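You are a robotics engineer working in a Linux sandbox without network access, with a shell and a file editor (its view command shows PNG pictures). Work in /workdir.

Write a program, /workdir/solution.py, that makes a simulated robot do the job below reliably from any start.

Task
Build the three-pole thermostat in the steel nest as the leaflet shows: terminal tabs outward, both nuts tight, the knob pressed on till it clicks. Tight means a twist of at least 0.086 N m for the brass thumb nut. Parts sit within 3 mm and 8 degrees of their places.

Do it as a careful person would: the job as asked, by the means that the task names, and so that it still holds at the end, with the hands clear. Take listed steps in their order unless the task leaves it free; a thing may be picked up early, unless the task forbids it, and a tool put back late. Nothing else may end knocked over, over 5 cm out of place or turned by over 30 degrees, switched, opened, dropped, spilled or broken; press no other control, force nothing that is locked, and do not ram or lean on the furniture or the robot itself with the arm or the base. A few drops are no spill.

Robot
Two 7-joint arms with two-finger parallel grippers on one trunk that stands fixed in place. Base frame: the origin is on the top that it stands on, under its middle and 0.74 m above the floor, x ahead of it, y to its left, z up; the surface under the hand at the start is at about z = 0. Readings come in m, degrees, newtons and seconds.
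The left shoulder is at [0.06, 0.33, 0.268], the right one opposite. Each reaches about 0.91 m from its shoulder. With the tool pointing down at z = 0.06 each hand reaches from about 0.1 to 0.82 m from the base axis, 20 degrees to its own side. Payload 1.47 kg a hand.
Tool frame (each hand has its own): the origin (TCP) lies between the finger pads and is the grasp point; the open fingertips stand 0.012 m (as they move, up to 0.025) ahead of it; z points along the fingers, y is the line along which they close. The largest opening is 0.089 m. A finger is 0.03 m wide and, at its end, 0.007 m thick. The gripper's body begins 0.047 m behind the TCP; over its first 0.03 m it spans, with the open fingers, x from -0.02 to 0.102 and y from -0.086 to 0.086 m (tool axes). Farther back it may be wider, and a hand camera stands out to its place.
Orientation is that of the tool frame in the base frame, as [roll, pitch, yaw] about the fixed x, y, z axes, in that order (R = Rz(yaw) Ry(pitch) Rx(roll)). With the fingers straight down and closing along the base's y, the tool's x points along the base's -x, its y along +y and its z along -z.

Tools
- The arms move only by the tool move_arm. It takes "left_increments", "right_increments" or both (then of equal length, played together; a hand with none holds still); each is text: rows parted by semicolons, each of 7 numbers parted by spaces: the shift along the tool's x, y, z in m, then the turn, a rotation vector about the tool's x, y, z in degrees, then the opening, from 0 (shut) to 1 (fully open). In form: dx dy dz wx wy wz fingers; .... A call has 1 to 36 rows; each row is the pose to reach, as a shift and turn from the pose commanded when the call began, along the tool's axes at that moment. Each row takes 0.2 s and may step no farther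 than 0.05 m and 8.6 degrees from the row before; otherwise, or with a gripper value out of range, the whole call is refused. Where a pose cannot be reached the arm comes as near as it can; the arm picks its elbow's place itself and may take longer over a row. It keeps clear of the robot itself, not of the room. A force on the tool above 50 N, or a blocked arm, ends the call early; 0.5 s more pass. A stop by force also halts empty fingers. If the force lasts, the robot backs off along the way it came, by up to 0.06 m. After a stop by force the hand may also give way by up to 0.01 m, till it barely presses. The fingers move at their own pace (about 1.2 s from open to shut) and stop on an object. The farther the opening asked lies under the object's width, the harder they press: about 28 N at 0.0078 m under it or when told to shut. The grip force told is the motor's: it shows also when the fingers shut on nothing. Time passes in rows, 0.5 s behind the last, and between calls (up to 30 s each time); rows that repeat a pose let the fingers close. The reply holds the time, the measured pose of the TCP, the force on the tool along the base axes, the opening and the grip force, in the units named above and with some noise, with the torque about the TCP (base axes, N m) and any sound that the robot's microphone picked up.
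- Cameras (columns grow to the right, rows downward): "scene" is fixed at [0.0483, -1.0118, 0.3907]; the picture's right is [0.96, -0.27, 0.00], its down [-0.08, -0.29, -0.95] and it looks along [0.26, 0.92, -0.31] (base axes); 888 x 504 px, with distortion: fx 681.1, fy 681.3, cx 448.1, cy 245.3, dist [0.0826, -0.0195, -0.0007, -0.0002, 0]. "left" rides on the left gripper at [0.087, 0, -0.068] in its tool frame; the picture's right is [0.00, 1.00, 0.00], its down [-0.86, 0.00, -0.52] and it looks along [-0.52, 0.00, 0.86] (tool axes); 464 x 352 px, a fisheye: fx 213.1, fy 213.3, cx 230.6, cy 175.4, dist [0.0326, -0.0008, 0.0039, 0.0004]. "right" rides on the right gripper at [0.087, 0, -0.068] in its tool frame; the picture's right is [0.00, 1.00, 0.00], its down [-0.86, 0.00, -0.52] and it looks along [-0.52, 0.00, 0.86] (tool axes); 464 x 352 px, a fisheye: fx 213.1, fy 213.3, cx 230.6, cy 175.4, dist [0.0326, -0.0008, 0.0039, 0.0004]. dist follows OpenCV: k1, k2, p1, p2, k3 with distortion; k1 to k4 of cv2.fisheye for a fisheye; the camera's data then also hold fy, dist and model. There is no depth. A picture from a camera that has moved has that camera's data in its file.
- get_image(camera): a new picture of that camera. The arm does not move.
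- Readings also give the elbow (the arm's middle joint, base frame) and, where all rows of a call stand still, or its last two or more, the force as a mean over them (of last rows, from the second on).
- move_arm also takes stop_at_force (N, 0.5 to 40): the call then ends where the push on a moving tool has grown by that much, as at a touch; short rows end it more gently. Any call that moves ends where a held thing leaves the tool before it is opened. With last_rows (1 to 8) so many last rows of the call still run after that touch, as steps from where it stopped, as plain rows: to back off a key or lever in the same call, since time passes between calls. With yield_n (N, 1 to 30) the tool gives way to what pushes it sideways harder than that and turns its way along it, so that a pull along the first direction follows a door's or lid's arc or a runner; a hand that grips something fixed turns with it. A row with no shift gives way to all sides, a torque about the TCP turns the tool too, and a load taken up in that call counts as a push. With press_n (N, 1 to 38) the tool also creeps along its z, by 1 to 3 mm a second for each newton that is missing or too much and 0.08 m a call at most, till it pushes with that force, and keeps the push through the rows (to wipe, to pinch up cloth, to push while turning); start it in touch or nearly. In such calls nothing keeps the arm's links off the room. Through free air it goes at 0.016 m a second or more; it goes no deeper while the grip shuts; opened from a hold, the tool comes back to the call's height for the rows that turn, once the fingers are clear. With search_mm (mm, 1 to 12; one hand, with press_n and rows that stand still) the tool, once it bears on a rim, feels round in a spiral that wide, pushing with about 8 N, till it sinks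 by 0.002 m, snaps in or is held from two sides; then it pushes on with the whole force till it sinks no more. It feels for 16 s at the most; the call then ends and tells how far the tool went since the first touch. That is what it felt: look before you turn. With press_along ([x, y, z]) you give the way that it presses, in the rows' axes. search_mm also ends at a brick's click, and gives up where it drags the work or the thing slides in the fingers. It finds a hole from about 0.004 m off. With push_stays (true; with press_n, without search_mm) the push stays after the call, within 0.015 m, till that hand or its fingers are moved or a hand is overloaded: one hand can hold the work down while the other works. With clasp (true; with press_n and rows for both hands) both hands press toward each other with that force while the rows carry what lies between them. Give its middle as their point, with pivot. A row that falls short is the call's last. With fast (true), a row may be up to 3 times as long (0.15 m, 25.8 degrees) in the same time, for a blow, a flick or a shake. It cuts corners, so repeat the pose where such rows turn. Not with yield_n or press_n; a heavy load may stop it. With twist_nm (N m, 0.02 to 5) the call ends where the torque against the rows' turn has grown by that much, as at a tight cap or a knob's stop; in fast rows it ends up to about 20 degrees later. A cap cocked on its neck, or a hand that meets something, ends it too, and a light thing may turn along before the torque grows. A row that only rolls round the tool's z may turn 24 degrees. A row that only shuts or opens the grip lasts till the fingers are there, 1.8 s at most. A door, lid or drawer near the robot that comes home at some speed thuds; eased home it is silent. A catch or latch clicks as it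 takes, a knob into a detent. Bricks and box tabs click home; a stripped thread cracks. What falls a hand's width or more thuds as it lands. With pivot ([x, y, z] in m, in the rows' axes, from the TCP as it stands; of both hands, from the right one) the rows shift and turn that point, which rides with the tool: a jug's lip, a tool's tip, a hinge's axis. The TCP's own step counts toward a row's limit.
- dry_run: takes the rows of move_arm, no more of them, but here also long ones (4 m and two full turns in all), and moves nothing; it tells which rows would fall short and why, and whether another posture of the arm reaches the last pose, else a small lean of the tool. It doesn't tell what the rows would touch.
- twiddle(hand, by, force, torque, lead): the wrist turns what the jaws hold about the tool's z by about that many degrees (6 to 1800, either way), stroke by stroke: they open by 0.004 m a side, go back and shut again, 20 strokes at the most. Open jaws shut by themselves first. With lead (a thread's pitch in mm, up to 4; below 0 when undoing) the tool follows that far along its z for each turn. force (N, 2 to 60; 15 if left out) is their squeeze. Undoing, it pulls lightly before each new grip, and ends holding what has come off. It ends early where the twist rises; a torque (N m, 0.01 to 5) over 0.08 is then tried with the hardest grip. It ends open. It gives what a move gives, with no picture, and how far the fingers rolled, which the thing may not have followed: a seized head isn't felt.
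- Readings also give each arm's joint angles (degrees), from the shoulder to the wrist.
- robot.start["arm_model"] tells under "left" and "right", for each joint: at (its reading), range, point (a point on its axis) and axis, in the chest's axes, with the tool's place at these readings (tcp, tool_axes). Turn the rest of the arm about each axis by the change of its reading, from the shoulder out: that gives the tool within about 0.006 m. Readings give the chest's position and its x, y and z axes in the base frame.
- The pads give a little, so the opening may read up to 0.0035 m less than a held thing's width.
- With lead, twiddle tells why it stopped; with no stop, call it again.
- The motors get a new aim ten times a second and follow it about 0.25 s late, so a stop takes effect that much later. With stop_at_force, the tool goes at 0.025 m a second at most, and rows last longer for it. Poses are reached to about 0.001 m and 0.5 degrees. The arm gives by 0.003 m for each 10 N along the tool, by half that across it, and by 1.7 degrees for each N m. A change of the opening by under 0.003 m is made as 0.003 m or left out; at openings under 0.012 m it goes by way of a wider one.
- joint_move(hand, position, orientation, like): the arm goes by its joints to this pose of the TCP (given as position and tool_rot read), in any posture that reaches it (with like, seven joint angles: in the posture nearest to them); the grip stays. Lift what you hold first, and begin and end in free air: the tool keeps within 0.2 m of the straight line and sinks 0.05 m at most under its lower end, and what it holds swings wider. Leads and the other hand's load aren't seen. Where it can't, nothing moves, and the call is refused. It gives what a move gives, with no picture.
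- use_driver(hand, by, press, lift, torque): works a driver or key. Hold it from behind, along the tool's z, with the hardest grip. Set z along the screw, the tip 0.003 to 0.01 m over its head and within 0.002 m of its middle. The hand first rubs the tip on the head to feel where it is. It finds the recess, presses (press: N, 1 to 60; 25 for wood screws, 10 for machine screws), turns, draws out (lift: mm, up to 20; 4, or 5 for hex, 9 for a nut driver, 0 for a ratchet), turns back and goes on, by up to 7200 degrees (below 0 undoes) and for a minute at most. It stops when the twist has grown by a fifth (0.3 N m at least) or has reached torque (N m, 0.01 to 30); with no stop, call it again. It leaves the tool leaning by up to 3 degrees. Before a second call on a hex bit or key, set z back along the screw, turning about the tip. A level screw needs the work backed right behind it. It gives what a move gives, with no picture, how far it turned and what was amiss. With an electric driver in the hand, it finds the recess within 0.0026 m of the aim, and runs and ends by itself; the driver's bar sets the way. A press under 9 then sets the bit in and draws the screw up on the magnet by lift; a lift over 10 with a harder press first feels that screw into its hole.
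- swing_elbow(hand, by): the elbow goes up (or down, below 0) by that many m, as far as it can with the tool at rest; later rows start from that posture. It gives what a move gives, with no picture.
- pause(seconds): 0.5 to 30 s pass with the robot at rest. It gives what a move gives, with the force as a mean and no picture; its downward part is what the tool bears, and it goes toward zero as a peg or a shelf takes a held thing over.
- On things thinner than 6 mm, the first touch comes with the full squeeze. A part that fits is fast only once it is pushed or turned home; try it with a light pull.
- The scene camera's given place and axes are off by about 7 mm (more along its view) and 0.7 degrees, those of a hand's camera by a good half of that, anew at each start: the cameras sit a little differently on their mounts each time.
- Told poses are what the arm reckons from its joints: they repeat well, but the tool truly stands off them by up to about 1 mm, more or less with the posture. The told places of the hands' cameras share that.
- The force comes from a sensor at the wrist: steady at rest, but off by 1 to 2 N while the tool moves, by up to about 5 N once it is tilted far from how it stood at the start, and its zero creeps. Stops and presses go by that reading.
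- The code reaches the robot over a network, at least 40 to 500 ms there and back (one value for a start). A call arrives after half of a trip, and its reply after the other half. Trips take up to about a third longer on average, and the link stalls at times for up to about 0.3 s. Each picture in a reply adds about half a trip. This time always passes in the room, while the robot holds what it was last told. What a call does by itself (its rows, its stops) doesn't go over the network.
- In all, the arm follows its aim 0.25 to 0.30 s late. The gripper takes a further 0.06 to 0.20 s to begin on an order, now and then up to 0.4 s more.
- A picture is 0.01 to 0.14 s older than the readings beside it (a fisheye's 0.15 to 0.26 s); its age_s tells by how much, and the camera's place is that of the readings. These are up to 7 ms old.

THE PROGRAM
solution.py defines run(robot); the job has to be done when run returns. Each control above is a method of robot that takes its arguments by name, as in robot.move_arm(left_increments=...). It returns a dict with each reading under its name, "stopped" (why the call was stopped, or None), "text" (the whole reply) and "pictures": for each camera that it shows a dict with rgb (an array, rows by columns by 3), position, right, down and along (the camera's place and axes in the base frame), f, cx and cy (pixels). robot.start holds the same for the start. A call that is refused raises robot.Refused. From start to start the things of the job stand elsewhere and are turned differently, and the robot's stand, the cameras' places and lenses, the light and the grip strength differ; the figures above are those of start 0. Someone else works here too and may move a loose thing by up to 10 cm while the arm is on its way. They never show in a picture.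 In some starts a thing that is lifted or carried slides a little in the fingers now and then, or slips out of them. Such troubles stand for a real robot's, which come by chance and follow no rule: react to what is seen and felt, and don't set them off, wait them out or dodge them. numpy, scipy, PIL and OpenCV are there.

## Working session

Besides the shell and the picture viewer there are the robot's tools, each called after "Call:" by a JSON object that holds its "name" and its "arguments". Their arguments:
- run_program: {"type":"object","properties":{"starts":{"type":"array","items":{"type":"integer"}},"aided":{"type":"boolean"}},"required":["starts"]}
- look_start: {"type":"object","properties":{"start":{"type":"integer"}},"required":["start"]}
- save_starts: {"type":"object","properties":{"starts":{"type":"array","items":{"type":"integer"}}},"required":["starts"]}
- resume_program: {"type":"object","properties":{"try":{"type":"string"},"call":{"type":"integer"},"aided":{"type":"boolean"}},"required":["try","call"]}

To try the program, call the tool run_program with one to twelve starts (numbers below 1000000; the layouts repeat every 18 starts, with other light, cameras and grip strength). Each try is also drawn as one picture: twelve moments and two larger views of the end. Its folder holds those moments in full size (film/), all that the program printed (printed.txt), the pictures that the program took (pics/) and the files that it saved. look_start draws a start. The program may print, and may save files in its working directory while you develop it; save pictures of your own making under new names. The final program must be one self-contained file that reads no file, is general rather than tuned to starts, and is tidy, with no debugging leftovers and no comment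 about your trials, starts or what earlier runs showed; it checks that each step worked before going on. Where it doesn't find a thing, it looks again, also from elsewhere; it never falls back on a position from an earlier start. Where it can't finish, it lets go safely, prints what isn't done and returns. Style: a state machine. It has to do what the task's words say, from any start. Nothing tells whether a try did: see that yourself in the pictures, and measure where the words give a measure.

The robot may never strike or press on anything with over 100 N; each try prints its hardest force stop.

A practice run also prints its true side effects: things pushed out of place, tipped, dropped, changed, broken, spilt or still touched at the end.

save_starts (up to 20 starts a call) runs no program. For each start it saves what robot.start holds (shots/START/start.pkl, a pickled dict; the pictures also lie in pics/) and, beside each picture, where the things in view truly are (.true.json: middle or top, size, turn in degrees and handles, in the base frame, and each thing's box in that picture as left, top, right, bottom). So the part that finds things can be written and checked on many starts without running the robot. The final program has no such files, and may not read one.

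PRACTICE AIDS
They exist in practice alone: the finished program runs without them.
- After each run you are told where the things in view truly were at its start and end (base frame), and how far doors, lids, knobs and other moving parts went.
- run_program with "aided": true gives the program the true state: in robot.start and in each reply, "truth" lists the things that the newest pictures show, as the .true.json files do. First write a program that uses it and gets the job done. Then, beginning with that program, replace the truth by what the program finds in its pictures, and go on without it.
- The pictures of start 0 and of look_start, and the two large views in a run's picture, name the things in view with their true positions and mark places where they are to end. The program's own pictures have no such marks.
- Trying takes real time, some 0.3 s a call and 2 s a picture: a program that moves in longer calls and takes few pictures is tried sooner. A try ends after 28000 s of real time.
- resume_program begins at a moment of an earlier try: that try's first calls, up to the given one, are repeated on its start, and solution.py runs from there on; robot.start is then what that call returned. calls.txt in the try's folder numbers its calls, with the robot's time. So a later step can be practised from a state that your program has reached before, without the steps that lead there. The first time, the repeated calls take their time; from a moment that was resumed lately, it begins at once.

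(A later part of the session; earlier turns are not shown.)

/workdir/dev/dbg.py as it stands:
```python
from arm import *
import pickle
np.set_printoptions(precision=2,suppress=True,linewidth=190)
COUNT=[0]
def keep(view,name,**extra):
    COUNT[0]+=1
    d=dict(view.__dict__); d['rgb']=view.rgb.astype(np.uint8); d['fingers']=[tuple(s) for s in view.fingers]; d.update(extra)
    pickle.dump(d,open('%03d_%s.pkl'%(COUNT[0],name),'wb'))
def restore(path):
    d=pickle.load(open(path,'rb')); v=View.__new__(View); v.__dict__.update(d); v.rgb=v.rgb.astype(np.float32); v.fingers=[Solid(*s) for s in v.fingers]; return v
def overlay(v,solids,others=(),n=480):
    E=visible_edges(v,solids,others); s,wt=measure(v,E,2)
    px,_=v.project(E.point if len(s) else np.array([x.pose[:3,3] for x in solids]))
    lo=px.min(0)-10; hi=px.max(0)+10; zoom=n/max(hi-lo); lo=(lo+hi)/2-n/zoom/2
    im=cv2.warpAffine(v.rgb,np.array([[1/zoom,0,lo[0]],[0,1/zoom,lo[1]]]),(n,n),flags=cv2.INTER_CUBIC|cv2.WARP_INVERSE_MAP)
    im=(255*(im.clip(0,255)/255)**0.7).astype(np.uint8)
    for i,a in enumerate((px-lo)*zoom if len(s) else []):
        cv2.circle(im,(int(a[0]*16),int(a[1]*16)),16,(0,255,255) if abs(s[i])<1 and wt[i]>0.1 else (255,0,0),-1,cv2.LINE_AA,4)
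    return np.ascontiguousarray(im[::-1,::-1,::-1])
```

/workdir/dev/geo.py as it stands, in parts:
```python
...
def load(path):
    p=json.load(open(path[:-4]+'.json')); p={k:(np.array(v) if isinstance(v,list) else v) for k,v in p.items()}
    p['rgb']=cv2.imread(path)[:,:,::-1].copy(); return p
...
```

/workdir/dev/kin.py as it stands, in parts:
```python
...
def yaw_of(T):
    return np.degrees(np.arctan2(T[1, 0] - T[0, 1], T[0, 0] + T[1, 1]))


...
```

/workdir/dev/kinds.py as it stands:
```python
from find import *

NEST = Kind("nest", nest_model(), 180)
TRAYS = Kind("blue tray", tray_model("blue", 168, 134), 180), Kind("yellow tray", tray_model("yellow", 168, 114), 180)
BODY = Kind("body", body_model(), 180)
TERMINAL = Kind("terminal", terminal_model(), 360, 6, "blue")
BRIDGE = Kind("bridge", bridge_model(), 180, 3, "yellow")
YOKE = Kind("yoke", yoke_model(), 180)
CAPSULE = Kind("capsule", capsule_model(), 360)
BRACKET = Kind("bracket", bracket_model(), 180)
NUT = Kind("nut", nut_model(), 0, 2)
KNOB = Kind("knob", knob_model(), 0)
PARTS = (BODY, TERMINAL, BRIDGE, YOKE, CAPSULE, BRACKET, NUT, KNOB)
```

```bash
cd /workdir/dev; cat arm.py space.py steps.py
```

```text
from kinds import *
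from devlog import *

FULL_OPENING = 88.9


class Trouble(Exception):
    """Something did not go as planned."""


class Link:
    """The robot, its newest readings and what it has heard."""

    def __init__(self, robot):
        self.robot, self.latest, self.sounds = robot, robot.start, []

    def call(self, control, **arguments):
        """Use one of the robot's controls; returns why it was stopped, or None."""
        try:
            self.latest = getattr(self.robot, control)(**arguments)
        except self.robot.Refused as refusal:
            raise Trouble(f"{control} was refused: {refusal}") from None
        self.sounds += [line for line in self.latest["text"].splitlines() if line.startswith("heard")]
        log_call(self, control, arguments)  #dev
        return self.latest["stopped"]


def apart(a, b):
    """The distance and the angle between two poses."""
    twist = to_twist(inv(a) @ b)
    return np.linalg.norm(twist[:3]), np.linalg.norm(twist[3:])


def line(start, end, step=35.0):
    """Evenly spaced poses that lead from the start to the end."""
    distance, angle = apart(start, end)
    count, twist = int(max(distance / step, angle / 7)) + 1, to_twist(inv(start) @ end)
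    return [start @ from_twist(twist * k / count) for k in range(1, count + 1)]


class Arm:
    """One arm with its gripper and camera. 'load' is the thing it holds, posed in the tool's frame."""

    def __init__(self, link, name):
        start = link.robot.start
        self.link, self.name, self.first_picture = link, name, start["pictures"][name]
        self.chain = Chain(start["arm_model"][name], np.array(start["chest position"]) * 1000)
        u, _, vt = np.linalg.svd(np.array([self.first_picture[axis] for axis in ("right", "down", "along")]).T)
        self.mount = inv(self.pose) @ frame(np.array(self.first_picture["position"]) * 1000, rotation=u @ vt)
        self.aim, self.opening, self.load, self.parked = self.pose, FULL_OPENING, None, False

    def reading(self, key):
        return np.array(self.link.latest[f"{self.name}_{key}"], float)

    @property
    def pose(self):
        turn = Rotation.from_euler("xyz", self.reading("tool_rot"), degrees=True)
        return frame(self.reading("position") * 1000, rotation=turn.as_matrix())

    @property
    def joints(self):
        return self.reading("joint angles")

    @property
    def width(self):
        return float(self.reading("gripper_width")) * 1000

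    @property
    def force(self):
        return self.reading("wrist_force")

    def limbs(self, joints):
        """The upper arm, the forearm and the wrist as solids."""
        links, points = self.chain.links(joints), self.chain.points
        elbow, wrist, flange = (apply(links[j], points[j]) for j in (3, 4, 6))
        shoulder = points[0] + 170 * unit(elbow - points[0])
        return [rod("unknown", 130, shoulder, elbow + 60 * unit(elbow - shoulder)),
                rod("unknown", 140, elbow, wrist + 45 * unit(wrist - elbow)), rod("unknown", 130, wrist, flange)]

    def solids(self):
        return self.limbs(self.joints) + placed(hand_volume(self.width), self.pose)

    def follow(self, poses, **options):
        """Play the poses as rows; returns why the motion was stopped, or None."""
        for first in range(0, len(poses), 22):
            rows, before = poses[first:first + 22], self.aim
            numbers = [[*(to_twist(inv(before) @ T) / (1000, 1000, 1000, 1, 1, 1)), self.opening / FULL_OPENING]
                       for T in rows]
            text = ";".join(" ".join(f"{value:.5f}" for value in row) for row in numbers)
            stopped = self.link.call("move_arm", **{f"{self.name}_increments": text}, **options)
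            if stopped or "press_n" in options:
                self.aim = self.pose
                return stopped
            self.aim = rows[-1]
            if apart(before, self.aim)[0] > 3:
                self.track()
        return None

    def track(self):
        """Rows count from the commanded pose, which is not told: keep the idea of it near the readings."""
        distance, angle = apart(self.aim, self.pose)
        gain = 0.3 if distance < 2.2 and angle < 1.5 else 1.0
        self.aim = self.aim @ from_twist(gain * to_twist(inv(self.aim) @ self.pose))

    def move(self, poses):
        """Play the poses through free air and come to rest."""
        stopped = self.follow(poses + poses[-1:] * 2)
        if stopped:
            raise Trouble(stopped)

    def go(self, target):
        self.move(line(self.aim, target))

    def feel(self, target, force, step=1.5):
        """Move slowly to the target, or till the push has grown by the force; tells whether it touched."""
        return self.follow(line(self.aim, target, step) + [target], stop_at_force=force) is not None

    def grip(self, opening):
        self.opening = float(np.clip(opening, 0, FULL_OPENING))
        self.follow([self.aim] * 3)

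    def use(self, control, **arguments):
        """Use a control that leaves the hand at a pose of its own choosing."""
        stopped = self.link.call(control, hand=self.name, **arguments)
        self.aim = self.pose
        return stopped

    def swing(self, target, posture):
        angles = Rotation.from_matrix(target[:3, :3]).as_euler("xyz", degrees=True)
        stopped = self.use("joint_move", position=(target[:3, 3] / 1000).tolist(), orientation=angles.tolist(),
                           like=posture.tolist())
        if stopped:
            raise Trouble(stopped)
        self.aim = target
        self.track()

    def view_of(self, picture):
        return View(picture, self.pose, self.mount, finger_model(self.width) + knuckle_model(self.width))

    def look(self):
        return self.view_of(self.link.robot.get_image(camera=self.name)["pictures"][self.name])

    def calibrate(self, background):
        """Find how the camera sits on its mount from the fingers' outline at three openings."""
        views, twist = [], np.zeros(6)
        for opening in (FULL_OPENING, 56, 24):
            self.grip(opening)
            views.append((self.look(), self.width))
            keep(views[-1][0], "cal")  #dev
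        for reach in (14, 10, 7, 5, 4, 3, 2, 2):
            levers, measures = [], []
            for view, width in views:
                view.pose, view.hand = view.tool @ self.mount @ from_twist(twist), placed(knuckle_model(width), view.tool)
                edges = visible_edges(view, placed(finger_model(width), view.tool), background)
                measures.append(measure(view, edges, reach))
                levers.append(-leverage(edges, view.pose))
            offset, weight = np.hstack(measures)
            twist += robust_step(np.vstack(levers), offset, weight, (4, 4, 4, 0.3, 0.3, 0.3), twist, 0.25 * reach)
        log("cal", self.name, twist, np.mean((abs(offset) < 1) & (weight > 0.1)), len(offset))  #dev
        if np.mean((abs(offset) < 1) & (weight > 0.1)) < 0.7:
            raise Trouble(f"the {self.name} camera does not show the fingers clearly")
        self.mount = self.mount @ from_twist(twist)
from arm import *

ROLLS = np.arange(-170.0, 171.0)
FIXTURE_MARGIN, PATH_MARGIN, ROOMY = 14.0, 7.0, 12.0
LEVELS = (52, 100, 135, 200, 280)


def posture_cost(q):
    """How awkward each posture is: a swung elbow, a twisted forearm, a joint near its end."""
    beyond = np.stack([abs(q[:, 0]) - 100, q[:, 3] - 155, 55 - q[:, 3], abs(q[:, 6]) - 135])
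    return 0.3 * (abs(q[:, 2]) + abs(q[:, 4])) + np.maximum(beyond, 0).sum(0)


class Space:
    """What one arm has to keep clear of: the things closely, the fixtures and the other arm with a margin."""

    def __init__(self, arm, things, fixtures):
        self.arm, self.fixtures, self.known = arm, fixtures, {}
        self.things = np.concatenate([np.zeros((0, 3))] + [thing.cloud for thing in things])

    def gap(self, solids):
        """The room between the solids and all obstacles."""
        reach = np.array([abs(s.pose[:3, :3]) @ s.half for s in solids])
        middles = np.array([s.pose[:3, 3] for s in solids])
        low, high = (middles - reach).min(0) - 30, (middles + reach).max(0) + 30
        result = ROOMY
        for points, margin in ((self.things, 0.0), (self.fixtures, FIXTURE_MARGIN)):
            near = points[np.all((points > low) & (points < high), axis=1)]
            result = min(result, gaps(solids, near, ROOMY + margin).min(initial=99) - margin)
        return result

    def posture(self, tool):
        """The easiest joint angles for the tool's pose that keep the limbs clear, with their cost."""
        q = self.arm.chain.postures(tool, ROLLS)
        q = q[(abs(q[:, 2]) < 100) & (abs(q[:, 4]) < 110) & (q[:, 3] > 36) & (q[:, 3] < 172) & (abs(q[:, 6]) < 160)]
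        for _ in range(6):
            if not len(q):
                break
            costs = posture_cost(q)
            best = q[np.argmin(costs)]
            if self.gap(self.arm.limbs(best)) > 0:
                return best, costs.min()
            q = q[abs(q - best).max(1) > 14]
        return None, np.inf

    def cost(self, tool, opening, rise):
        """How awkward it is to work at this pose and to come down to it from a height; infinite if impossible."""
        key = (tool.round(2).tobytes(), opening, rise)
            hand = placed(hand_volume(opening), tool)
            joints, cost = self.posture(tool)
            room = self.gap(hand) if np.isfinite(cost) and lowest(hand[2:]) > 4 else -1
            if room < 0.3 or self.posture(raised(tool, rise))[0] is None:
                cost = np.inf
            self.known[key] = cost + 2.5 * (ROOMY - room), joints

    def sweep(self, start, end):
        """Tool poses on the way from one posture to another, close enough for rows, and their postures."""
        poses = self.arm.chain.forward(np.linspace(start, end, 9))
        count = max(len(line(a, b, 8.0)) for a, b in zip(poses, poses[1:]))
        turn = max(apart(a, b)[1] for a, b in zip(poses, poses[1:]))
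        joints = np.linspace(start, end, int(max(2.0 * count, 8 * turn / 6.5)) + 2)
        return self.arm.chain.forward(joints), joints

    def is_free(self, postures, hand, margin):
        """Whether the hand and the limbs stay clear, and above the loose things, all along the postures."""
        rooms, heights = [], []
        for start, end in zip(postures, postures[1:]):
            for tool, joints in zip(*self.sweep(start, end)):
                solids = placed(hand, tool)
                rooms.append(self.gap(solids + self.arm.limbs(joints)))
                heights.append(lowest(solids))
        hemmed_in = min(rooms[0], rooms[-1]) < margin and min(heights[0], heights[-1]) > LEVELS[2] - 8
        return min(heights) > LEVELS[0] - 10 and min(rooms) >= (min(rooms[0], rooms[-1]) - 2 if hemmed_in else margin)

    def routes(self, goal, hand, least):
        """Lists of tool poses from straight above the hand to straight above the goal, the lowest first."""
        shoulder = self.arm.chain.shoulder
        for drawn_in in (False, True):
            for level in (level for level in LEVELS if level >= least):
                ends = [raised(T, max(0, level - lowest(placed(hand, T)))) for T in (self.arm.aim, goal)]
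                hubs = [pointing_down(shoulder * (1, 1, 0) + 370 * unit((T[:3, 3] - shoulder) * (1, 1, 0)) + 300 * Z,
                                      yaw_of(T @ frame(rotation=rot(X, 180.0)))) for T in ends]
                yield [ends[0], *(hubs if drawn_in else []), ends[1]]

    def travel(self, goal, opening, least=0):
        """Take the hand up, across and down to the goal, with the fingers at the opening when it is there."""
        arm = self.arm
        hand = hand_volume(max(opening, arm.width)) + (arm.load.solids if arm.load else [])
        for route in self.routes(goal, hand, least):
            postures = [self.posture(T)[0] for T in route]
            if apart(route[0], arm.aim)[0] < 1:
                postures[0] = arm.joints
            if all(q is not None for q in postures) and self.is_free(postures, hand, PATH_MARGIN):
                break
        else:
            raise Trouble(f"no free way for the {arm.name} hand")
        log("route", arm.name, *[T[:3, 3].round() for T in route], postures[-1].round())  #dev
        arm.parked = False
        if apart(route[0], arm.aim)[0] >= 1:
            arm.go(route[0])
        arm.opening = opening
        poses = [T for a, b in zip(postures, postures[1:]) for T in self.sweep(a, b)[0][1:]]
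        poses[-1] = route[-1]
        arm.move([T for a, b in zip([arm.aim] + poses, poses) for T in line(a, b, 48.0)])
        if apart(arm.pose, route[-1])[0] > 4 or abs(arm.joints - postures[-1]).max() > 30:
            log("posture off by", (arm.joints - postures[-1]).round(), apart(arm.pose, route[-1]))  #dev
            if self.is_free([arm.joints, postures[-1]], hand, ROOMY):
                arm.swing(route[-1], postures[-1])
        if apart(arm.aim, goal)[0] > 1.5:
            arm.go(goal)
        distance, angle = apart(arm.pose, goal)
        if distance > 4 or angle > 3:
            raise Trouble(f"the {arm.name} hand does not get there")
from space import *

Grip = namedtuple("Grip", "yaws width tip x shift", defaults=(0.0, 0.0))
Grip.__doc__ = "The fingers close along y, turned by a yaw, 'tip' above the foot; the pads stand aside by the shift."
ACROSS, ALONG, ALL_ROUND = (0, 180), (90, 270), tuple(range(0, 360, 15))

Step = namedtuple("Step", "name kind base seat entry grip release short", defaults=(0.0,))
Step.__doc__ = """One part to fit. Its seat is given in the frame of the base, the part that takes it. The last
'entry' millimetres of its way down are guided, and the fingers may have to let go 'short' of the seat."""

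SPARE_GRIPS = {
    BODY: [Grip(ALONG, 82, 4), *(Grip(ALL_ROUND, 8.5, 32, PILLAR_X * side) for side in SIDES)],
    TERMINAL: [Grip(ACROSS, 10, 10), Grip(ALONG, 10, 6)],
    BRIDGE: [Grip(ACROSS, 14, 23), Grip(ALONG, 12, 16)],
    YOKE: [Grip(ACROSS, 24, 2, shift=10 * side) for side in SIDES],
    CAPSULE: [Grip(ALL_ROUND, 32.4, 8.5)],
    BRACKET: [Grip(ALL_ROUND, 6, 16)],
    NUT: [], KNOB: [],
}


def leaflet_steps():
    steps = [Step("switch body", BODY, NEST, frame((0, 0, NEST_TOP)), 7, Grip(ACROSS, 54, 6), 10)]
    for x, y in product((-1, 1, 0), SIDES):
        grip = Grip(ACROSS, 10, 10, shift=7 * x * y) if x else Grip(ACROSS, 10, 12.5)
        seat = frame((PITCH * x, PITCH * y, POCKET_FLOOR), 90 + 90 * y)
        steps.append(Step(f"terminal {len(steps)}", TERMINAL, BODY, seat, 7, grip, 3.5, 0 if x else 4.5))
    for number, x in enumerate((0, 1, -1), 1):
        seat = frame((PITCH * x, 0, POCKET_FLOOR))
        steps.append(Step(f"bridge {number}", BRIDGE, BODY, seat, 7, Grip(ACROSS, 14, 23, shift=5 * x), 3.5))
    steps += [Step("yoke", YOKE, BODY, frame((0, 0, 39)), 33, Grip(ACROSS, 24, 2), 8),
              Step("capsule", CAPSULE, YOKE, frame((0, 0, 5)), 4, Grip(ACROSS, 32.4, 8.5), 6),
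              Step("bracket", BRACKET, BODY, frame((0, 0, 56)), 10, Grip(ACROSS, 40, 2), 8)]
    for number, x in enumerate(SIDES, 1):
        steps.append(Step(f"nut {number}", NUT, BRACKET, frame((PILLAR_X * x, 0, 8)), 8, Grip(ALL_ROUND, 16, 2.5), 8, 4.9))
    return steps + [Step("knob", KNOB, BRACKET, frame((0, 0, 19.7)), 12, Grip(ALL_ROUND, 28, 6), 10, 1.8)]


def tool_for(grip, yaw, lean=0.0):
    """The tool's pose in the part's frame. A leaning finger takes the part with its lower corner."""
    tip = pointing_down((grip.x + grip.shift, 0, grip.tip + 5.5 * abs(np.sin(np.radians(lean)))), yaw, lean)
    return tip @ frame((11 * np.sign(lean), 0, -fingertip(grip.width)))


STEPS = leaflet_steps()
```

```bash
cd /workdir/dev; cat bench.py tools.py
```

```text
from steps import *
from scipy.spatial import KDTree

Plan = namedtuple("Plan", "cost arm thing grip hold opening goal to_seat")
Plan.__doc__ = "How a thing is taken ('hold' is the tool's pose in its frame) and the pose that it is brought to."


def leaflet_probes():
    """The leaflet's lower margin and the mat before it and beside its corners."""
    slope, x = np.array([0, np.cos(np.radians(55)), np.sin(np.radians(55))]), np.linspace(-1, 1, 24)
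    groups = [(np.outer(200 * x, X) + 9 * slope, MATERIALS.index("paper"), 1), (np.outer(200 * x, X) - 9 * Y, MAT, 1)]
    for side in SIDES:
        groups += [(np.outer(201 * side + 3 * x, X) + np.outer(12 + 6 * x, slope), MATERIALS.index("paper"), 0.4),
                   (np.outer(221 * side + 4 * x, X) + np.outer(-1 + 0 * x, Y), MAT, 0.4)]
    return Probes(groups)


def find_nest(views):
    found = []
    for view in views:
        scan = Scan(view, [])
        found += [scan.examine(NEST, pose, []) for pose in scan.candidates(NEST, [], 800)]
    return max((thing for thing in found if thing.score > SURE), key=lambda thing: thing.score, default=None)


def find_leaflet(views, nest):
    """The nest's pose with its y toward the leaflet, and the leaflet's pose; None if that is not seen."""
    probes, scans, best = leaflet_probes(), [Scan(view, []) for view in views], (0.7, None)
    places = np.array(list(product(np.arange(-180, 181, 6), np.arange(140, 301, 5), [0])), float)
    for half_turn, yaw in product((0, 180), (-5, -2.5, 0, 2.5, 5)):
        turned = nest.pose @ frame(yaw=half_turn)
        points = apply(turned, places[:, None] + probes.points @ rot(Z, yaw).T)
        likeness, seen = np.stack([scan.read(points, probes.material) for scan in scans], axis=1)
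        scores = probes.score((likeness * seen).sum(0) / np.maximum(seen.sum(0), 1), seen.any(0))
        if scores.max() > best[0]:
            best = scores.max(), (turned, turned @ frame(places[np.argmax(scores)], yaw))
    log("leaflet", best[0], best[1] and to_twist(inv(best[1][0]) @ best[1][1]))  #dev
    return best[1]


class Bench:
    """What is known of the bench: the furniture, the assembly so far and the loose things."""

    def __init__(self, arms):
        self.arms, self.assembly, self.loose = arms, [], []
        self.furniture, self.furniture_cloud = [], np.zeros((0, 3))
        self.furnish(stand_model([arm.chain.shoulder for arm in arms]))
        self.spots = self.unseen = np.zeros((0, 3))
        self.shunned = []

    def furnish(self, solids):
        self.furniture += solids
        self.furniture_cloud = surface(self.furniture, 18.0)

    def lay_out(self, nest_pose, leaflet_pose):
        """Take in where the nest and the furniture stand, and list the spots where a part might lie."""
        self.assembly = [Thing(NEST, nest_pose)]
        self.furnish(placed(leaflet_model(), leaflet_pose) + placed(board_model(), nest_pose))
        spots = apply(nest_pose, list(product(np.arange(-600, 601, 40), np.arange(-400, 401, 40), [8])))
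        reach = np.min([np.linalg.norm((spots - arm.chain.shoulder)[:, :2], axis=1) for arm in self.arms], axis=0)
        free = gaps(self.furniture + self.nest.solids, spots, 30) > 14
        self.spots = self.unseen = spots[free & (reach < 880) & (spots[:, 0] > -30)]

    @property
    def nest(self):
        return self.assembly[0]

    @property
    def trays(self):
        return [thing for thing in self.loose if thing.kind in TRAYS]

    def fitted(self, kind):
        return [thing for thing in self.assembly if thing.kind is kind]

    def other(self, arm):
        return self.arms[1 - self.arms.index(arm)]

    def space(self, arm, without=None, alone=False):
        things = [thing for thing in self.assembly + self.loose if thing is not without]
        other = surface([] if alone else self.other(arm).solids(), 25.0)
        return Space(arm, things, np.concatenate([self.furniture_cloud, other]))

    def take_in(self, arm, view):
        """Bring the list of loose things up to date with a view; returns those that it shows."""
        held = placed(arm.load.solids, view.tool) if arm.load else []
        scan = Scan(view, self.furniture + solids_of(self.assembly) + self.other(arm).solids() + held)
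        reach = min(500.0, 2.0 * view.eye[2])
        self.unseen = self.unseen[~np.all([scan.shows(self.unseen + 22 * offset, reach - 30)
                                           for offset in (X, Y, -X, -Y)], axis=0)]
        shown = self.merge(scan, TRAYS, [], reach)
        scan.cover([solid for tray in self.trays for solid in tray.solids[1:]])
        wanted = [kind for kind in PARTS if len(self.fitted(kind)) < kind.count]
        self.loose = [thing for thing in self.loose if thing.kind in TRAYS or thing.kind in wanted]
        return shown + self.merge(scan, wanted, self.trays, reach)

    def merge(self, scan, kinds, trays, reach):
        """Drop the things that the scan belies and add those that it shows anew or more finely."""
        old = {thing: scan.colour(thing, trays) for thing in self.loose if thing.kind in kinds}
        belied = [thing for thing, colour in old.items() if colour < 0.33 and scan.shows(thing.cloud, reach).mean() > 0.7]
        self.loose = [thing for thing in self.loose if thing not in belied]
        found = scan.things(kinds, trays, reach)
        for new in found:
            rivals = [thing for thing in self.loose if thing in old and (thing.kind is new.kind and new.kind in TRAYS or
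                      gaps(thing.solids, new.cloud, 5).min() < 1)]
            if all(new.pixel < 1.3 * thing.pixel and new.score > thing.score - 0.2 or old[thing] < 0.45 for thing in rivals):
                self.loose = [thing for thing in self.loose if thing not in rivals] + [new]
        return [thing for thing in found if thing in self.loose]

    def is_shunned(self, arm, tool):
        """Whether the arm has already failed at this pose."""
        return any(arm is other and apart(tool, pose)[0] < 25 and apart(tool, pose)[1] < 12 for other, pose in self.shunned)

    def effort(self, arm, tool, joints):
        """The cost of getting an arm from where it is to a posture."""
        change = np.linalg.norm(tool[:2, 3] - arm.pose[:2, 3]) / 30 + apart(tool, arm.pose)[1] / 12
        return min(change, 15) + abs(joints[6] - arm.joints[6]) / 30 + 12 * arm.parked

    def viewpoint(self, spot, height, turn=0.0):
        """An arm and a pose from which it sees the spot well, or None."""
        for leans in ((0,), (25, -20), (45,)):
            options = []
            for arm in self.arms:
                space = self.space(arm, alone=True)
                for yaw, lean in product(np.arange(0, 360, 30.0) + turn, leans):
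                    tool = pointing_down(spot, yaw, lean) @ frame((0, 0, -height))
                    cost, joints = space.cost(tool, FULL_OPENING, 0)
                    if np.isfinite(cost) and not self.is_shunned(arm, tool):
                        options.append((cost + self.effort(arm, tool, joints), arm, tool))
            if options:
                return min(options, key=lambda option: option[0])[1:]
        return None

    def picks(self, thing, grips, leans):
        """All ways to take the thing, as plans that lack their goal."""
        for arm in self.arms:
            space = self.space(arm, without=thing, alone=True)
            for grip, lean in product(grips, leans):
                for yaw, (slack, extra) in product(grip.yaws, ((14, 0), (7, 15))):
                    hold, opening = tool_for(grip, yaw, lean), min(grip.width + slack, FULL_OPENING)
                    tool = thing.pose @ hold
                    if self.is_shunned(arm, tool) or lean and gaps(placed(hand_volume(opening), hold), thing.kind.cloud, 5).min() < 0.3:
                        continue
                    cost, joints = space.cost(tool, opening, 70)
                    if np.isfinite(cost):
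                        cost += extra + abs(lean) + self.effort(arm, tool, joints)
                        yield Plan(cost, arm, thing, grip, hold, opening, None, False), joints, space

    def plan_to_seat(self, step, thing):
        """The easiest way to take the thing and seat it in the same grip, or None."""
        seat, plans = self.fitted(step.base)[0].pose @ step.seat, []
        for turn in range(0, 360, step.kind.period or 90):
            grip = step.grip._replace(shift=step.grip.shift * np.cos(np.radians(turn)))
            for plan, joints, space in self.picks(thing, [grip], (0,)):
                goal = seat @ frame(yaw=turn) if step.kind.period else seat @ pointing_down(Z * 0, turn) @ inv(plan.hold)
                goal[:3, 3] = seat[:3, 3]
                cost, end = space.cost(raised(goal @ plan.hold, step.short + 1), grip.width + step.release, 80)
                if np.isfinite(cost):
                    cost += plan.cost + abs(end[6] - joints[6]) / 12 + 20 * (turn % 180 > 0)
                    plans.append(plan._replace(cost=cost, goal=goal, to_seat=True))
        return min(plans, key=lambda plan: plan.cost, default=None)

    def plan_to_shift(self, step, thing):
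        """The easiest way to take the thing anyhow and put it where it can be taken properly, or None."""
        for leans in ((0,), (15, 30, -15), (45, -25)):
            picks = [plan for plan, _, _ in self.picks(thing, [step.grip], leans)]
            picks += [plan._replace(cost=plan.cost + 25) for plan, _, _ in self.picks(thing, SPARE_GRIPS[thing.kind], leans)]
            for plan in sorted(picks, key=lambda plan: plan.cost)[:4]:
                goal = self.free_place(step, plan)
                if goal is not None:
                    return plan._replace(goal=goal)
        return None

    def free_place(self, step, plan):
        """A pose on the bare mat where the plan's grip can put its thing and a grip for the seat can take it."""
        kind, space = plan.thing.kind, self.space(plan.arm, without=plan.thing, alone=True)
        spots = np.array([spot for spot in self.spots if not (self.unseen == spot).all(1).any()]) * (1, 1, 0)
        obstacles = np.concatenate([space.things, space.fixtures[space.fixtures[:, 2] < 250]])
        room = KDTree(obstacles[:, :2]).query(spots[:, :2])[0] - kind.radius
        costs = np.linalg.norm(spots - plan.thing.place, axis=1) + np.linalg.norm(spots - self.nest.place, axis=1)
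        costs += 3 * abs(np.linalg.norm((spots - plan.arm.chain.shoulder)[:, :2], axis=1) - 450) - 8 * np.minimum(room, 60)
        for spot in spots[np.argsort(np.where(room > 25, costs, np.inf))[:min(8, np.sum(room > 25))]]:
            for turn in (0, 45, -45, 90, -90, 180):
                goal = frame(spot, yaw_of(plan.thing.pose) + turn)
                if space.cost(goal @ plan.hold, plan.opening, 70)[0] < 60:
                    loose, self.loose = self.loose, [thing for thing in self.loose if thing is not plan.thing]
                    onward, self.loose = self.plan_to_seat(step, Thing(kind, goal)), loose
                    if onward:
                        return goal
        return None
from kinds import *
import pickle, json, glob, time
np.set_printoptions(precision=2,suppress=True,linewidth=190)
KINDS={k.name:k for k in TRAYS+PARTS}
OFF=dict(terminal=(0,5,0),capsule=(0,-2.5,0))
def poses(things):
    out=[]
    for t in things:
        k=t['name'].split()[-1]
        if k in KINDS: out.append((k,frame((t['centre'][0]*1000,t['centre'][1]*1000,t['foot_top_z'][0]*1000),t['yaw'])@frame(OFF.get(k,(0,0,0)))))
    return out
def layout(n):
    seen={}
    for c in ('scene','left','right'):
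        for t in json.load(open(f'/workdir/shots/{n%18}/pics/000_{c}.true.json'))['things']: seen[(t['name'],tuple(t['centre']))]=t
    return poses(seen.values())
def campose(p):
    u,_,vt=np.linalg.svd(np.array([p["right"],p["down"],p["along"]],float).T)
    return frame(np.array(p["position"],float)*1000,rotation=u@vt)
def start_view(n,h):
    s=pickle.load(open(f'/workdir/shots/{n}/start.pkl','rb'))
    T=frame(np.array(s[h+'_position'])*1000,rotation=Rotation.from_euler('xyz',s[h+'_tool_rot'],degrees=True).as_matrix())
    return View(s['pictures'][h],T,inv(T)@campose(s['pictures'][h]),finger_model(88.9)+knuckle_model(88.9))
def restore(path):
    d=pickle.load(open(path,'rb')); v=View.__new__(View); v.__dict__.update(d); v.rgb=v.rgb.astype(np.float32)
    v.hand=[Solid(*s) for s in d.get('hand',d.get('fingers'))]; return v
def overlay(v,solids,others=(),n=480):
    E=visible_edges(v,solids,others); s,wt=measure(v,E,2)
    px,_=v.project(surface(solids,5))
    lo=px.min(0)-10; hi=px.max(0)+10; zoom=n/max(hi-lo); lo=(lo+hi)/2-n/zoom/2; px,_=v.project(E.point)
    im=cv2.warpAffine(v.rgb,np.array([[1/zoom,0,lo[0]],[0,1/zoom,lo[1]]]),(n,n),flags=cv2.INTER_CUBIC|cv2.WARP_INVERSE_MAP)
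    im=(255*(im.clip(0,255)/255)**0.7).astype(np.uint8)
    for i,a in enumerate((px-lo)*zoom if len(s) else []):
        cv2.circle(im,(int(a[0]*16),int(a[1]*16)),16,(0,255,255) if abs(s[i])<1 and wt[i]>0.1 else (255,0,0),-1,cv2.LINE_AA,4)
    return np.ascontiguousarray(im[::-1,::-1,::-1])
def grid(ims,w):
    ims=list(ims)
    while len(ims)%w: ims.append(np.zeros_like(ims[0]))
    return np.vstack([np.hstack(ims[i:i+w]) for i in range(0,len(ims),w)])
```

View /workdir/start0/pics/000_scene.png

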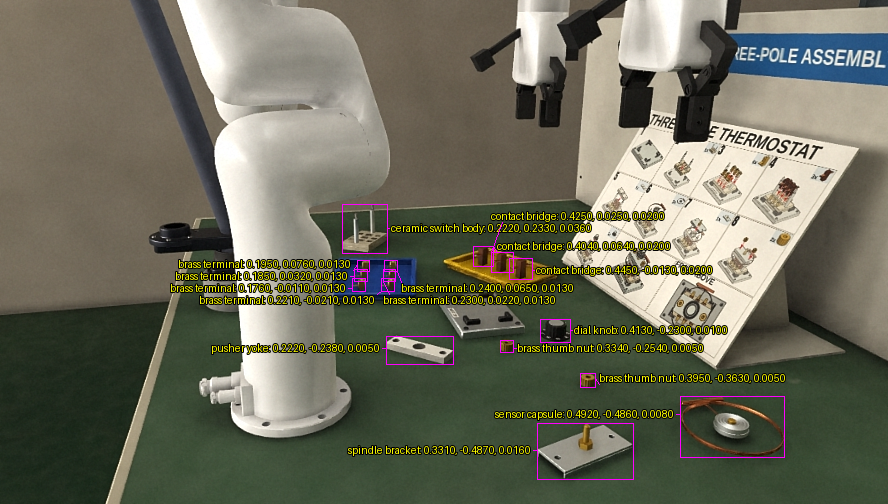

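```bash
cd /workdir; ls runs; ls runs/007_start0 | head -30; cat dev/exp1.py; cat dev/exp3.py; cat /tmp/p1.py
```

```text
002_start3
003_start0
004_start0
005_start0
006_start0
007_start0
008_start0
009_start0
010_start0
011_start0
012_start0
013_start10
001_cal.pkl
002_cal.pkl
003_cal.pkl
004_cal.pkl
005_cal.pkl
006_cal.pkl
007_body_pre.pkl
008_body_hover.pkl
009_body_hover.pkl
010_body_done.pkl
011_terminal_pre.pkl
012_terminal_hover.pkl
013_terminal_hover.pkl
014_terminal_done.pkl
015_terminal_pre.pkl
016_terminal_hover.pkl
017_terminal_hover.pkl
018_terminal_done.pkl
019_terminal_pre.pkl
020_terminal_hover.pkl
021_terminal_hover.pkl
022_terminal_done.pkl
023_terminal_pre.pkl
024_terminal_hover.pkl
025_terminal_hover.pkl
026_terminal_done.pkl
027_terminal_pre.pkl
028_terminal_hover.pkl
029_terminal_hover.pkl
030_terminal_done.pkl
from dbg import *
def best(a,T):
    q=a.chain.postures(T,np.arange(-171,172,1.))
    cost=abs(q[:,2])+abs(q[:,4])+3*np.maximum(abs(q[:,6])-150,0)+np.maximum(abs(q[:,0])-100,0)*2
    return q[np.argmin(cost)]
def jm(a,T):
    r=a.swing(T,best(a,T))
    if r: print('SWING',r)
def rel(a,T):
    d=T[:3,3]-a.chain.shoulder
    return wrap(yaw_of(T@frame(rotation=rot(X,180.)))-np.degrees(np.arctan2(d[1],d[0])))
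def polar(a,T):
    S=a.chain.shoulder; A=a.pose
    def co(T):
        d=T[:3,3]-S; return np.array([np.hypot(d[0],d[1]),np.degrees(np.arctan2(d[1],d[0])),T[2,3],rel(a,T)])
    c0,c1=co(A),co(T); n=int(max(np.linalg.norm(T[:3,3]-A[:3,3])/30,abs(c1[1]+c1[3]-c0[1]-c0[3])/7,1))+1
    P=[]
    for k in range(1,n+1):
        r,b,z,y=c0+(c1-c0)*k/n
        P.append(pointing_down((S[0]+r*np.cos(np.radians(b)),S[1]+r*np.sin(np.radians(b)),z),b+y))
    r=a.follow(P+[T])
    if r: print('CARRY',r)
def calibrate(a,nestT):
    views=[]
    for w in (88.9,56,24):
        a.grip(w); views.append(a.look()); keep(views[-1],'cal')
    m0=a.mount.copy(); tw_=np.zeros(6)
    for reach in (14,10,7,5,4,3,2,2):
        L=[];O=[]
        for v in views:
            v.pose=v.tool@m0@from_twist(tw_); v.fingers=placed(knuckle_model(v.opening),v.tool)
            e=visible_edges(v,placed(finger_model(v.opening),v.tool),placed(nest_model(),nestT))
            O.append(measure(v,e,reach)); L.append(-leverage(e,v.pose))
        o,w=np.hstack(O); tw_+=robust_step(np.vstack(L),o,w,[4,4,4,.3,.3,.3],tw_,0.25*reach)
    a.mount=m0@from_twist(tw_); print('cal',a.name,tw_,np.mean(abs(o)<1),len(o))
def st(a,tag,seat=None,hand=None):
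    s='' if seat is None else 'at %s'%to_twist(inv(seat)@a.pose@hand)
    print('  ',tag,s,'F',a.reading('wrist_force'),'T',a.reading('wrist_torque'),'w %.1f'%a.width,'|',a.link.latest['stopped'], 't',a.link.latest['time'])
def extra(a):
    print('      ',[l for l in a.link.latest['text'].split('\n') if not l.startswith(('left_','right_','chest','time','truth'))])
def run(robot):
    link=Link(robot); L,R=Arm(link,'left'),Arm(link,'right')
    things=robot.start['truth']
    def truth(name,i=0,off=(0,0)):
        t=[t for t in things if t['name'].endswith(name)][i]
        return frame((t['centre'][0]*1000,t['centre'][1]*1000,t['foot_top_z'][0]*1000),t['yaw'])@frame((*off,0))
    def park(a): a.opening=88.9; jm(a,pointing_down((330,a.chain.shoulder[1]*1.1,260),0))
    N=frame((329.6,-150.3,0),-90); world=placed(nest_model(),N)
    park(L);park(R)
    for a in (R,L):
        jm(a,pointing_down((340,-150,120),0)); a.go(pointing_down((340,-150,50),0),hold=2); calibrate(a,N); a.go(raised(a.pose,80))
        if a is R: park(a)
    def place(a,name,model,P,width,tipz,seat,entry,off=0,axis=0,sym=(0,),floor=None,err=(0,0),margin=14,release=3.5,fixture=None,stop=0):
        opts=[]
        for flip in (0,180):
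            for s in sym:
                G=frame(rotation=rot(Z,axis))@pointing_down((off*(1 if s==0 else -1),0,tipz+fingertip(width)),flip)
                S=seat@frame(yaw=s)
                opts.append((max(abs(rel(a,P@G)),abs(rel(a,S@G))),G,S))
        _,G,seat=min(opts,key=lambda o:o[0])
        others=[] if floor is None else placed([box(floor,span(120),span(120),(-4,0))],P)
        a.opening=min(88.9,width+margin)
        up=max(s.pose[2,3]+s.half[2] for s in model)-tipz+12
        jm(a,raised(P@G,110)); a.go(raised(P@G,up),hold=3)
        v=a.look(); f=fit([v],model,P,[3,3,0.2,.1,.1,4],others); keep(v,name+'_pre',P=f.pose)
        print(name,'pre',to_twist(inv(P)@f.pose),'q %.2f %d'%(f.quality,f.count)); P=f.pose
        a.go(raised(P@G,3)); a.go(P@G,hold=1); a.grip(0); hand=inv(a.pose)@P; st(a,'grip')
        a.go(raised(a.pose,105-P[2,3])); H=seat@inv(hand); polar(a,raised(H,110-seat[2,3]))
        a.go(raised(H,entry+6),hold=2)
        for k in range(2):
            v=a.look()
            f=fit([v],model,v.tool@hand,[2,.5,.5,.3,2,.6],world,about=v.tool@frame((0,0,fingertip(width)-3)))
            h2=inv(v.tool)@f.pose
            fm,fT,rest=fixture
            g=fit([v],fm,fT,[2,2,.5,.15,.15,1],rest+placed(model,f.pose)); keep(v,name+'_hover',P=f.pose,F=g.pose)
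            print('   hand',to_twist(h2@inv(hand)),'q %.2f %d'%(f.quality,f.count),'fix',to_twist(inv(fT)@g.pose),'q %.2f %d'%(g.quality,g.count))
            S=g.pose@inv(fT)@seat
            a.go(raised(frame((*err,0))@S@inv(h2),entry+2.5),hold=2)
        hand=h2; seat=S; st(a,'hover',seat,hand)
        a.go(raised(frame((*err,0))@seat@inv(hand),stop-2),step=1.5,stop_at_force=3); st(a,'down',seat,hand)
        z=(inv(seat)@a.pose@hand)[2,3]
        if z>stop+2 and name!='nut':
            a.follow([a.pose]*3,press_n=8,search_mm=3); st(a,'search',seat,hand); extra(a)
        if name=='nut':
            for k in range(6):
                link.call('twiddle',hand=a.name,by=1800,lead=0.8,torque=0.11); st(a,'twiddle',seat,hand); extra(a)
                if k and link.latest['stopped']: break
        if name=='knob':
            a.follow([a.pose]*10,press_n=35); st(a,'press',seat,hand); extra(a)
        a.grip(width+release); st(a,'open',seat,hand)
        a.go(raised(a.pose,25),hold=2); v=a.look(); f=fit([v],model,seat,[.4,.4,3,1,1,2],world); keep(v,name+'_done',P=f.pose)
        print('   done',to_twist(inv(seat)@f.pose),'q %.2f %d'%(f.quality,f.count))
        a.go(raised(a.pose,max(1,135-a.pose[2,3]))); return seat
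    B=place(L,'body',body_model(),truth('body'),54,7,raised(N,12),7,sym=(0,180),fixture=(nest_model(),N,[]),release=10)
    B=B if abs(wrap(yaw_of(B)-yaw_of(N)))<90 else B@frame(yaw=180)
    base=list(world); world+=placed(body_model(),B); rest=list(base)
    k=0
    errs=[(0,0),(0,0),(0,1),(1,0),(0,0),(-1,1.2)]
    for x in (-19,19,0):
        for y in (-19,19):
            seat=B@frame((x,y,POCKET_FLOOR),0 if y<0 else 180)
            S=place(L,'terminal',terminal_model(),truth('terminal',k,(0,5)),10,12,seat,7,off=-7*np.sign(x)*(1 if y<0 else -1),floor='blue',err=errs[k],fixture=(body_model(),B,rest)); k+=1
            world+=placed(terminal_model(),seat); rest+=placed(terminal_model(),seat)
    for k,x in enumerate((0,19,-19)):
        seat=B@frame((x,0,POCKET_FLOOR))
        place(L,'bridge',bridge_model(),truth('bridge',k),14,23,seat,7,off=5*np.sign(x),sym=(0,180),floor='yellow',err=[(0,0),(0,0),(1,1)][k],fixture=(body_model(),B,rest))
        world+=placed(bridge_model(),seat); rest+=placed(bridge_model(),seat)
    park(L)
    seat=B@frame((0,0,39)); place(R,'yoke',yoke_model(),truth('yoke'),24,2,seat,33,sym=(0,180),fixture=(body_model(),B,rest),release=8)
    world+=placed(yoke_model(),seat); rest+=placed(yoke_model(),seat)
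    seat=B@frame((0,0,44)); place(R,'capsule',capsule_model(),truth('capsule',0,(0,-3)),32.4,8.5,seat,4,fixture=(body_model(),B,rest),release=6)
    world+=placed(capsule_model(),seat); rest+=placed(capsule_model(),seat)
    seat=B@frame((0,0,54.6)); place(R,'bracket',bracket_model(),truth('bracket'),40,2,seat,11.4,sym=(0,180),fixture=(body_model(),B,rest),release=8)
    world+=placed(bracket_model(),seat); rest+=placed(bracket_model(),seat); K=seat
    for k,x in enumerate((35,-35)):
        seat=B@frame((x,0,62.6)); P=truth('nut',k); P[:3,:3]=np.eye(3)
        place(R,'nut',nut_model(),P,16,3,seat,9.4,fixture=(bracket_model(),K,world[:-len(bracket_model())]),release=8)
    P=truth('knob'); P[:3,:3]=np.eye(3)
    seat=K@frame((0,0,18)); place(R,'knob',knob_model(),P,28,6,seat,13.5,fixture=(bracket_model(),K,world[:-len(bracket_model())]),release=10)
    park(R)
from dbg import *
def best(a,T):
    q=a.chain.postures(T,np.arange(-171,172,1.))
    cost=abs(q[:,2])+abs(q[:,4])
    return q[np.argmin(cost)]
def pol(a,r,b,z,y,lean=0):
    S=a.chain.shoulder
    return pointing_down((S[0]+r*np.cos(np.radians(b)),S[1]+r*np.sin(np.radians(b)),z),b+y,lean)
def run(robot):
    link=Link(robot); L,R=Arm(link,'left'),Arm(link,'right')
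    def jm(a,T):
        q0=a.reading('joint angles'); t0=link.latest['time']; q=best(a,T); r=a.swing(T,q); q1=a.reading('joint angles')
        print('jm %s dq'%a.name[0],(q-q0).round(),'dt %.1f'%(link.latest['time']-t0),'dev',abs(q1-q).max().round(1),'err',to_twist(inv(T)@a.pose)[:3],r)
    def rows(a,T):
        q0=a.reading('joint angles'); t0=link.latest['time']; q=best(a,T)
        n=int(abs(q-q0).max()/4)+1; P=[a.chain.forward(q0+(q-q0)*k/n) for k in range(1,n)]+[T]
        r=a.follow(P); q1=a.reading('joint angles')
        print('rows dq',(q-q0).round(),'dt %.1f'%(link.latest['time']-t0),'dev',(q1-q).round(),'err',to_twist(inv(T)@a.pose)[:3],r)
    jm(L,pol(L,330,30,280,0))
    seq=[(400,0,200,0),(400,40,200,0),(400,-40,200,0),(400,70,200,0),(300,20,150,120),(300,20,150,-120),(600,-30,150,-60),(250,30,120,60),(500,60,250,140),(450,-20,200,-150),(400,0,200,0)]
    for s in seq: jm(R,pol(R,*s))
    for s in seq[1:]: rows(R,pol(R,*s))
    print(link.robot.dry_run(right_increments='0 0.3 0.1 0 0 0 1')['text'][-600:])
import sys; sys.path.insert(0,'/workdir/dev')
from tools import *
from bench import *
out={}
for n in range(18):
    t=time.time(); views=[start_view(n,h) for h in ('left','right')]
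    nest=find_nest(views); t1=time.time(); DEV['file']=sys.stdout; print(n,'%.2f'%nest.score,end=' '); r=find_leaflet(views,nest)
    out[n]=r
print(t1-t,time.time()-t1)
pickle.dump(out,open('/workdir/dev/furn.pkl','wb'))
```

```bash
cd /workdir; df -h . | tail -1; du -sh runs; ls runs/007_start0/pics | head -8; ls runs/007_start0 | grep -v pkl; cd dev; python -c "
import pickle,numpy as np
np.set_printoptions(precision=0,suppress=True)
from tools import *
f=pickle.load(open('furn.pkl','rb'))
for n in range(18):
    N=f[n][0]; print(n,N[:2,3].round(),round(yaw_of(N)),[round(np.linalg.norm(N[:2,3]-(60,s*330))) for s in (1,-1)], end=' | ')
    if n%2: print()
"; grep -n -i "snap\|twiddle\|rolled" -r ../runs/01[12]_start0/printed.txt | cut -c1-420 | head -20
```

```text
/dev/vda        252G  1.7G   80G   3% /
206M	runs
000_left.json
000_left.png
000_right.json
000_right.png
000_scene.json
000_scene.png
008_right.json
008_right.png
calls.txt
film
film.png
pics
printed.txt
solution.py
0 [ 330. -151.] -90 [552, 324] | 1 [332. -45.] -90 [463, 394] | 
2 [376. -97.] -90 [531, 392] | 3 [394. -29.] 180 [490, 449] | 
4 [ 381. -199.] -90 [618, 347] | 5 [497.  21.] -1 [535, 561] | 
6 [ 379. -148.] -90 [575, 368] | 7 [331. -95.] -90 [504, 359] | 
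8 [ 330. -105.] -90 [511, 351] | 9 [378.  -2.] -90 [459, 457] | 
10 [328.   3.] -90 [423, 428] | 11 [329. -59.] -90 [473, 382] | 
12 [326. -52.] -90 [466, 385] | 13 [382.  47.] -90 [428, 496] | 
14 [276. -45.] -90 [433, 357] | 15 [ 385. -151.] -90 [581, 371] | 
16 [383. -48.] -90 [497, 429] | 17 [379. -57.] -90 [502, 420] | 
```

```bash
cd /workdir; grep -n -i "snap\|rolled" -r runs/*/printed.txt | cut -c1-520 | head -12; cat dev/exp2.py | head -30
```

```text
runs/007_start0/printed.txt:132:       ['stops so far: 1, the hardest at 50 N', 'fingers rolled: 980.0', 'strokes: 6']
runs/007_start0/printed.txt:134:       ['stops so far: 1, the hardest at 50 N', 'fingers rolled: 900.0', 'strokes: 6']
runs/007_start0/printed.txt:136:       ['stops so far: 1, the hardest at 50 N', 'fingers rolled: 309.0', 'strokes: 4', 'stopped: the twist at the wrist rose to the torque asked for']
runs/007_start0/printed.txt:146:       ['stops so far: 1, the hardest at 50 N', 'fingers rolled: 970.0', 'strokes: 6']
runs/007_start0/printed.txt:148:       ['stops so far: 1, the hardest at 50 N', 'fingers rolled: 900.0', 'strokes: 6']
runs/007_start0/printed.txt:150:       ['stops so far: 1, the hardest at 50 N', 'fingers rolled: 297.0', 'strokes: 4', 'stopped: the twist at the wrist rose to the torque asked for']
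runs/008_start0/printed.txt:29:       ["right joints allow a turn about the tool's z of: [150.0, -250.0]", 'heard: snap', 'stops so far: 1, the hardest at 50 N']
runs/009_start0/printed.txt:5:       ['stops so far: 1, the hardest at 50 N', 'fingers rolled: 2.0', 'strokes: 2', 'stopped: the twist at the wrist rose to the torque asked for']
runs/009_start0/printed.txt:11:       ['stops so far: 1, the hardest at 50 N', 'fingers rolled: 1.0', 'strokes: 2', 'stopped: the twist at the wrist rose to the torque asked for']
runs/010_start0/printed.txt:2:       ['stops so far: 1, the hardest at 50 N', 'fingers rolled: 1.0', 'strokes: 2', 'stopped: the twist at the wrist rose to the torque asked for']
runs/010_start0/printed.txt:4:       ['stops so far: 1, the hardest at 50 N', 'fingers rolled: 1.0', 'strokes: 2', 'stopped: the twist at the wrist rose to the torque asked for']
runs/010_start0/printed.txt:6:       ['stops so far: 1, the hardest at 50 N', 'fingers rolled: 90.0', 'strokes: 3']
def run(robot):
    link,L,R=resume(robot); a=L
    a.go(raised(a.pose,90),hold=2)
    T=pointing_down((330,-100,150),-58); jm(a,T)
    def mv(d,hold=1,n=1):
        rows=[np.r_[np.array(d)*(k+1)/n/1000,0,0,0,0] for k in range(n)]; rows+=rows[-1:]*hold
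        link.call('move_arm',left_increments=';'.join(' '.join('%.5f'%x for x in r) for r in rows))
    cmd=np.zeros(3)
    def seq(name,steps,**k):
        nonlocal cmd
        out=[]
        for d in steps:
            mv(d,**k); cmd=cmd+d; out.append(to_twist(inv(T)@a.pose)[:3]-cmd)
        out=np.array(out); print(name)
        for j in range(3): print('   ','xyz'[j],' '.join('%4.1f'%x for x in out[:,j]))
    seq('still',[(0,0,0)]*3)
    seq('y +.4*6 -.4*8',[(0,.4,0)]*6+[(0,-.4,0)]*8)
    seq('x +.4*6 -.4*8',[(.4,0,0)]*6+[(-.4,0,0)]*8)
    seq('down 3*6 up 3*6',[(0,0,3)]*6+[(0,0,-3)]*6)
    seq('down 2 with y',[(0,.4,2)]*5+[(0,-.4,2)]*6)
    seq('down 2 with x',[(.4,0,2)]*5+[(-.4,0,2)]*6)
    seq('big y',[(0,10,0),(0,-10,0)]*3+[(0,3,0),(0,-3,0)]*2)
    seq('big y slow',[(0,10,0),(0,-10,0)]*2,n=10,hold=8)
    seq('big z',[(0,0,-20),(0,0,20)]*3)
```

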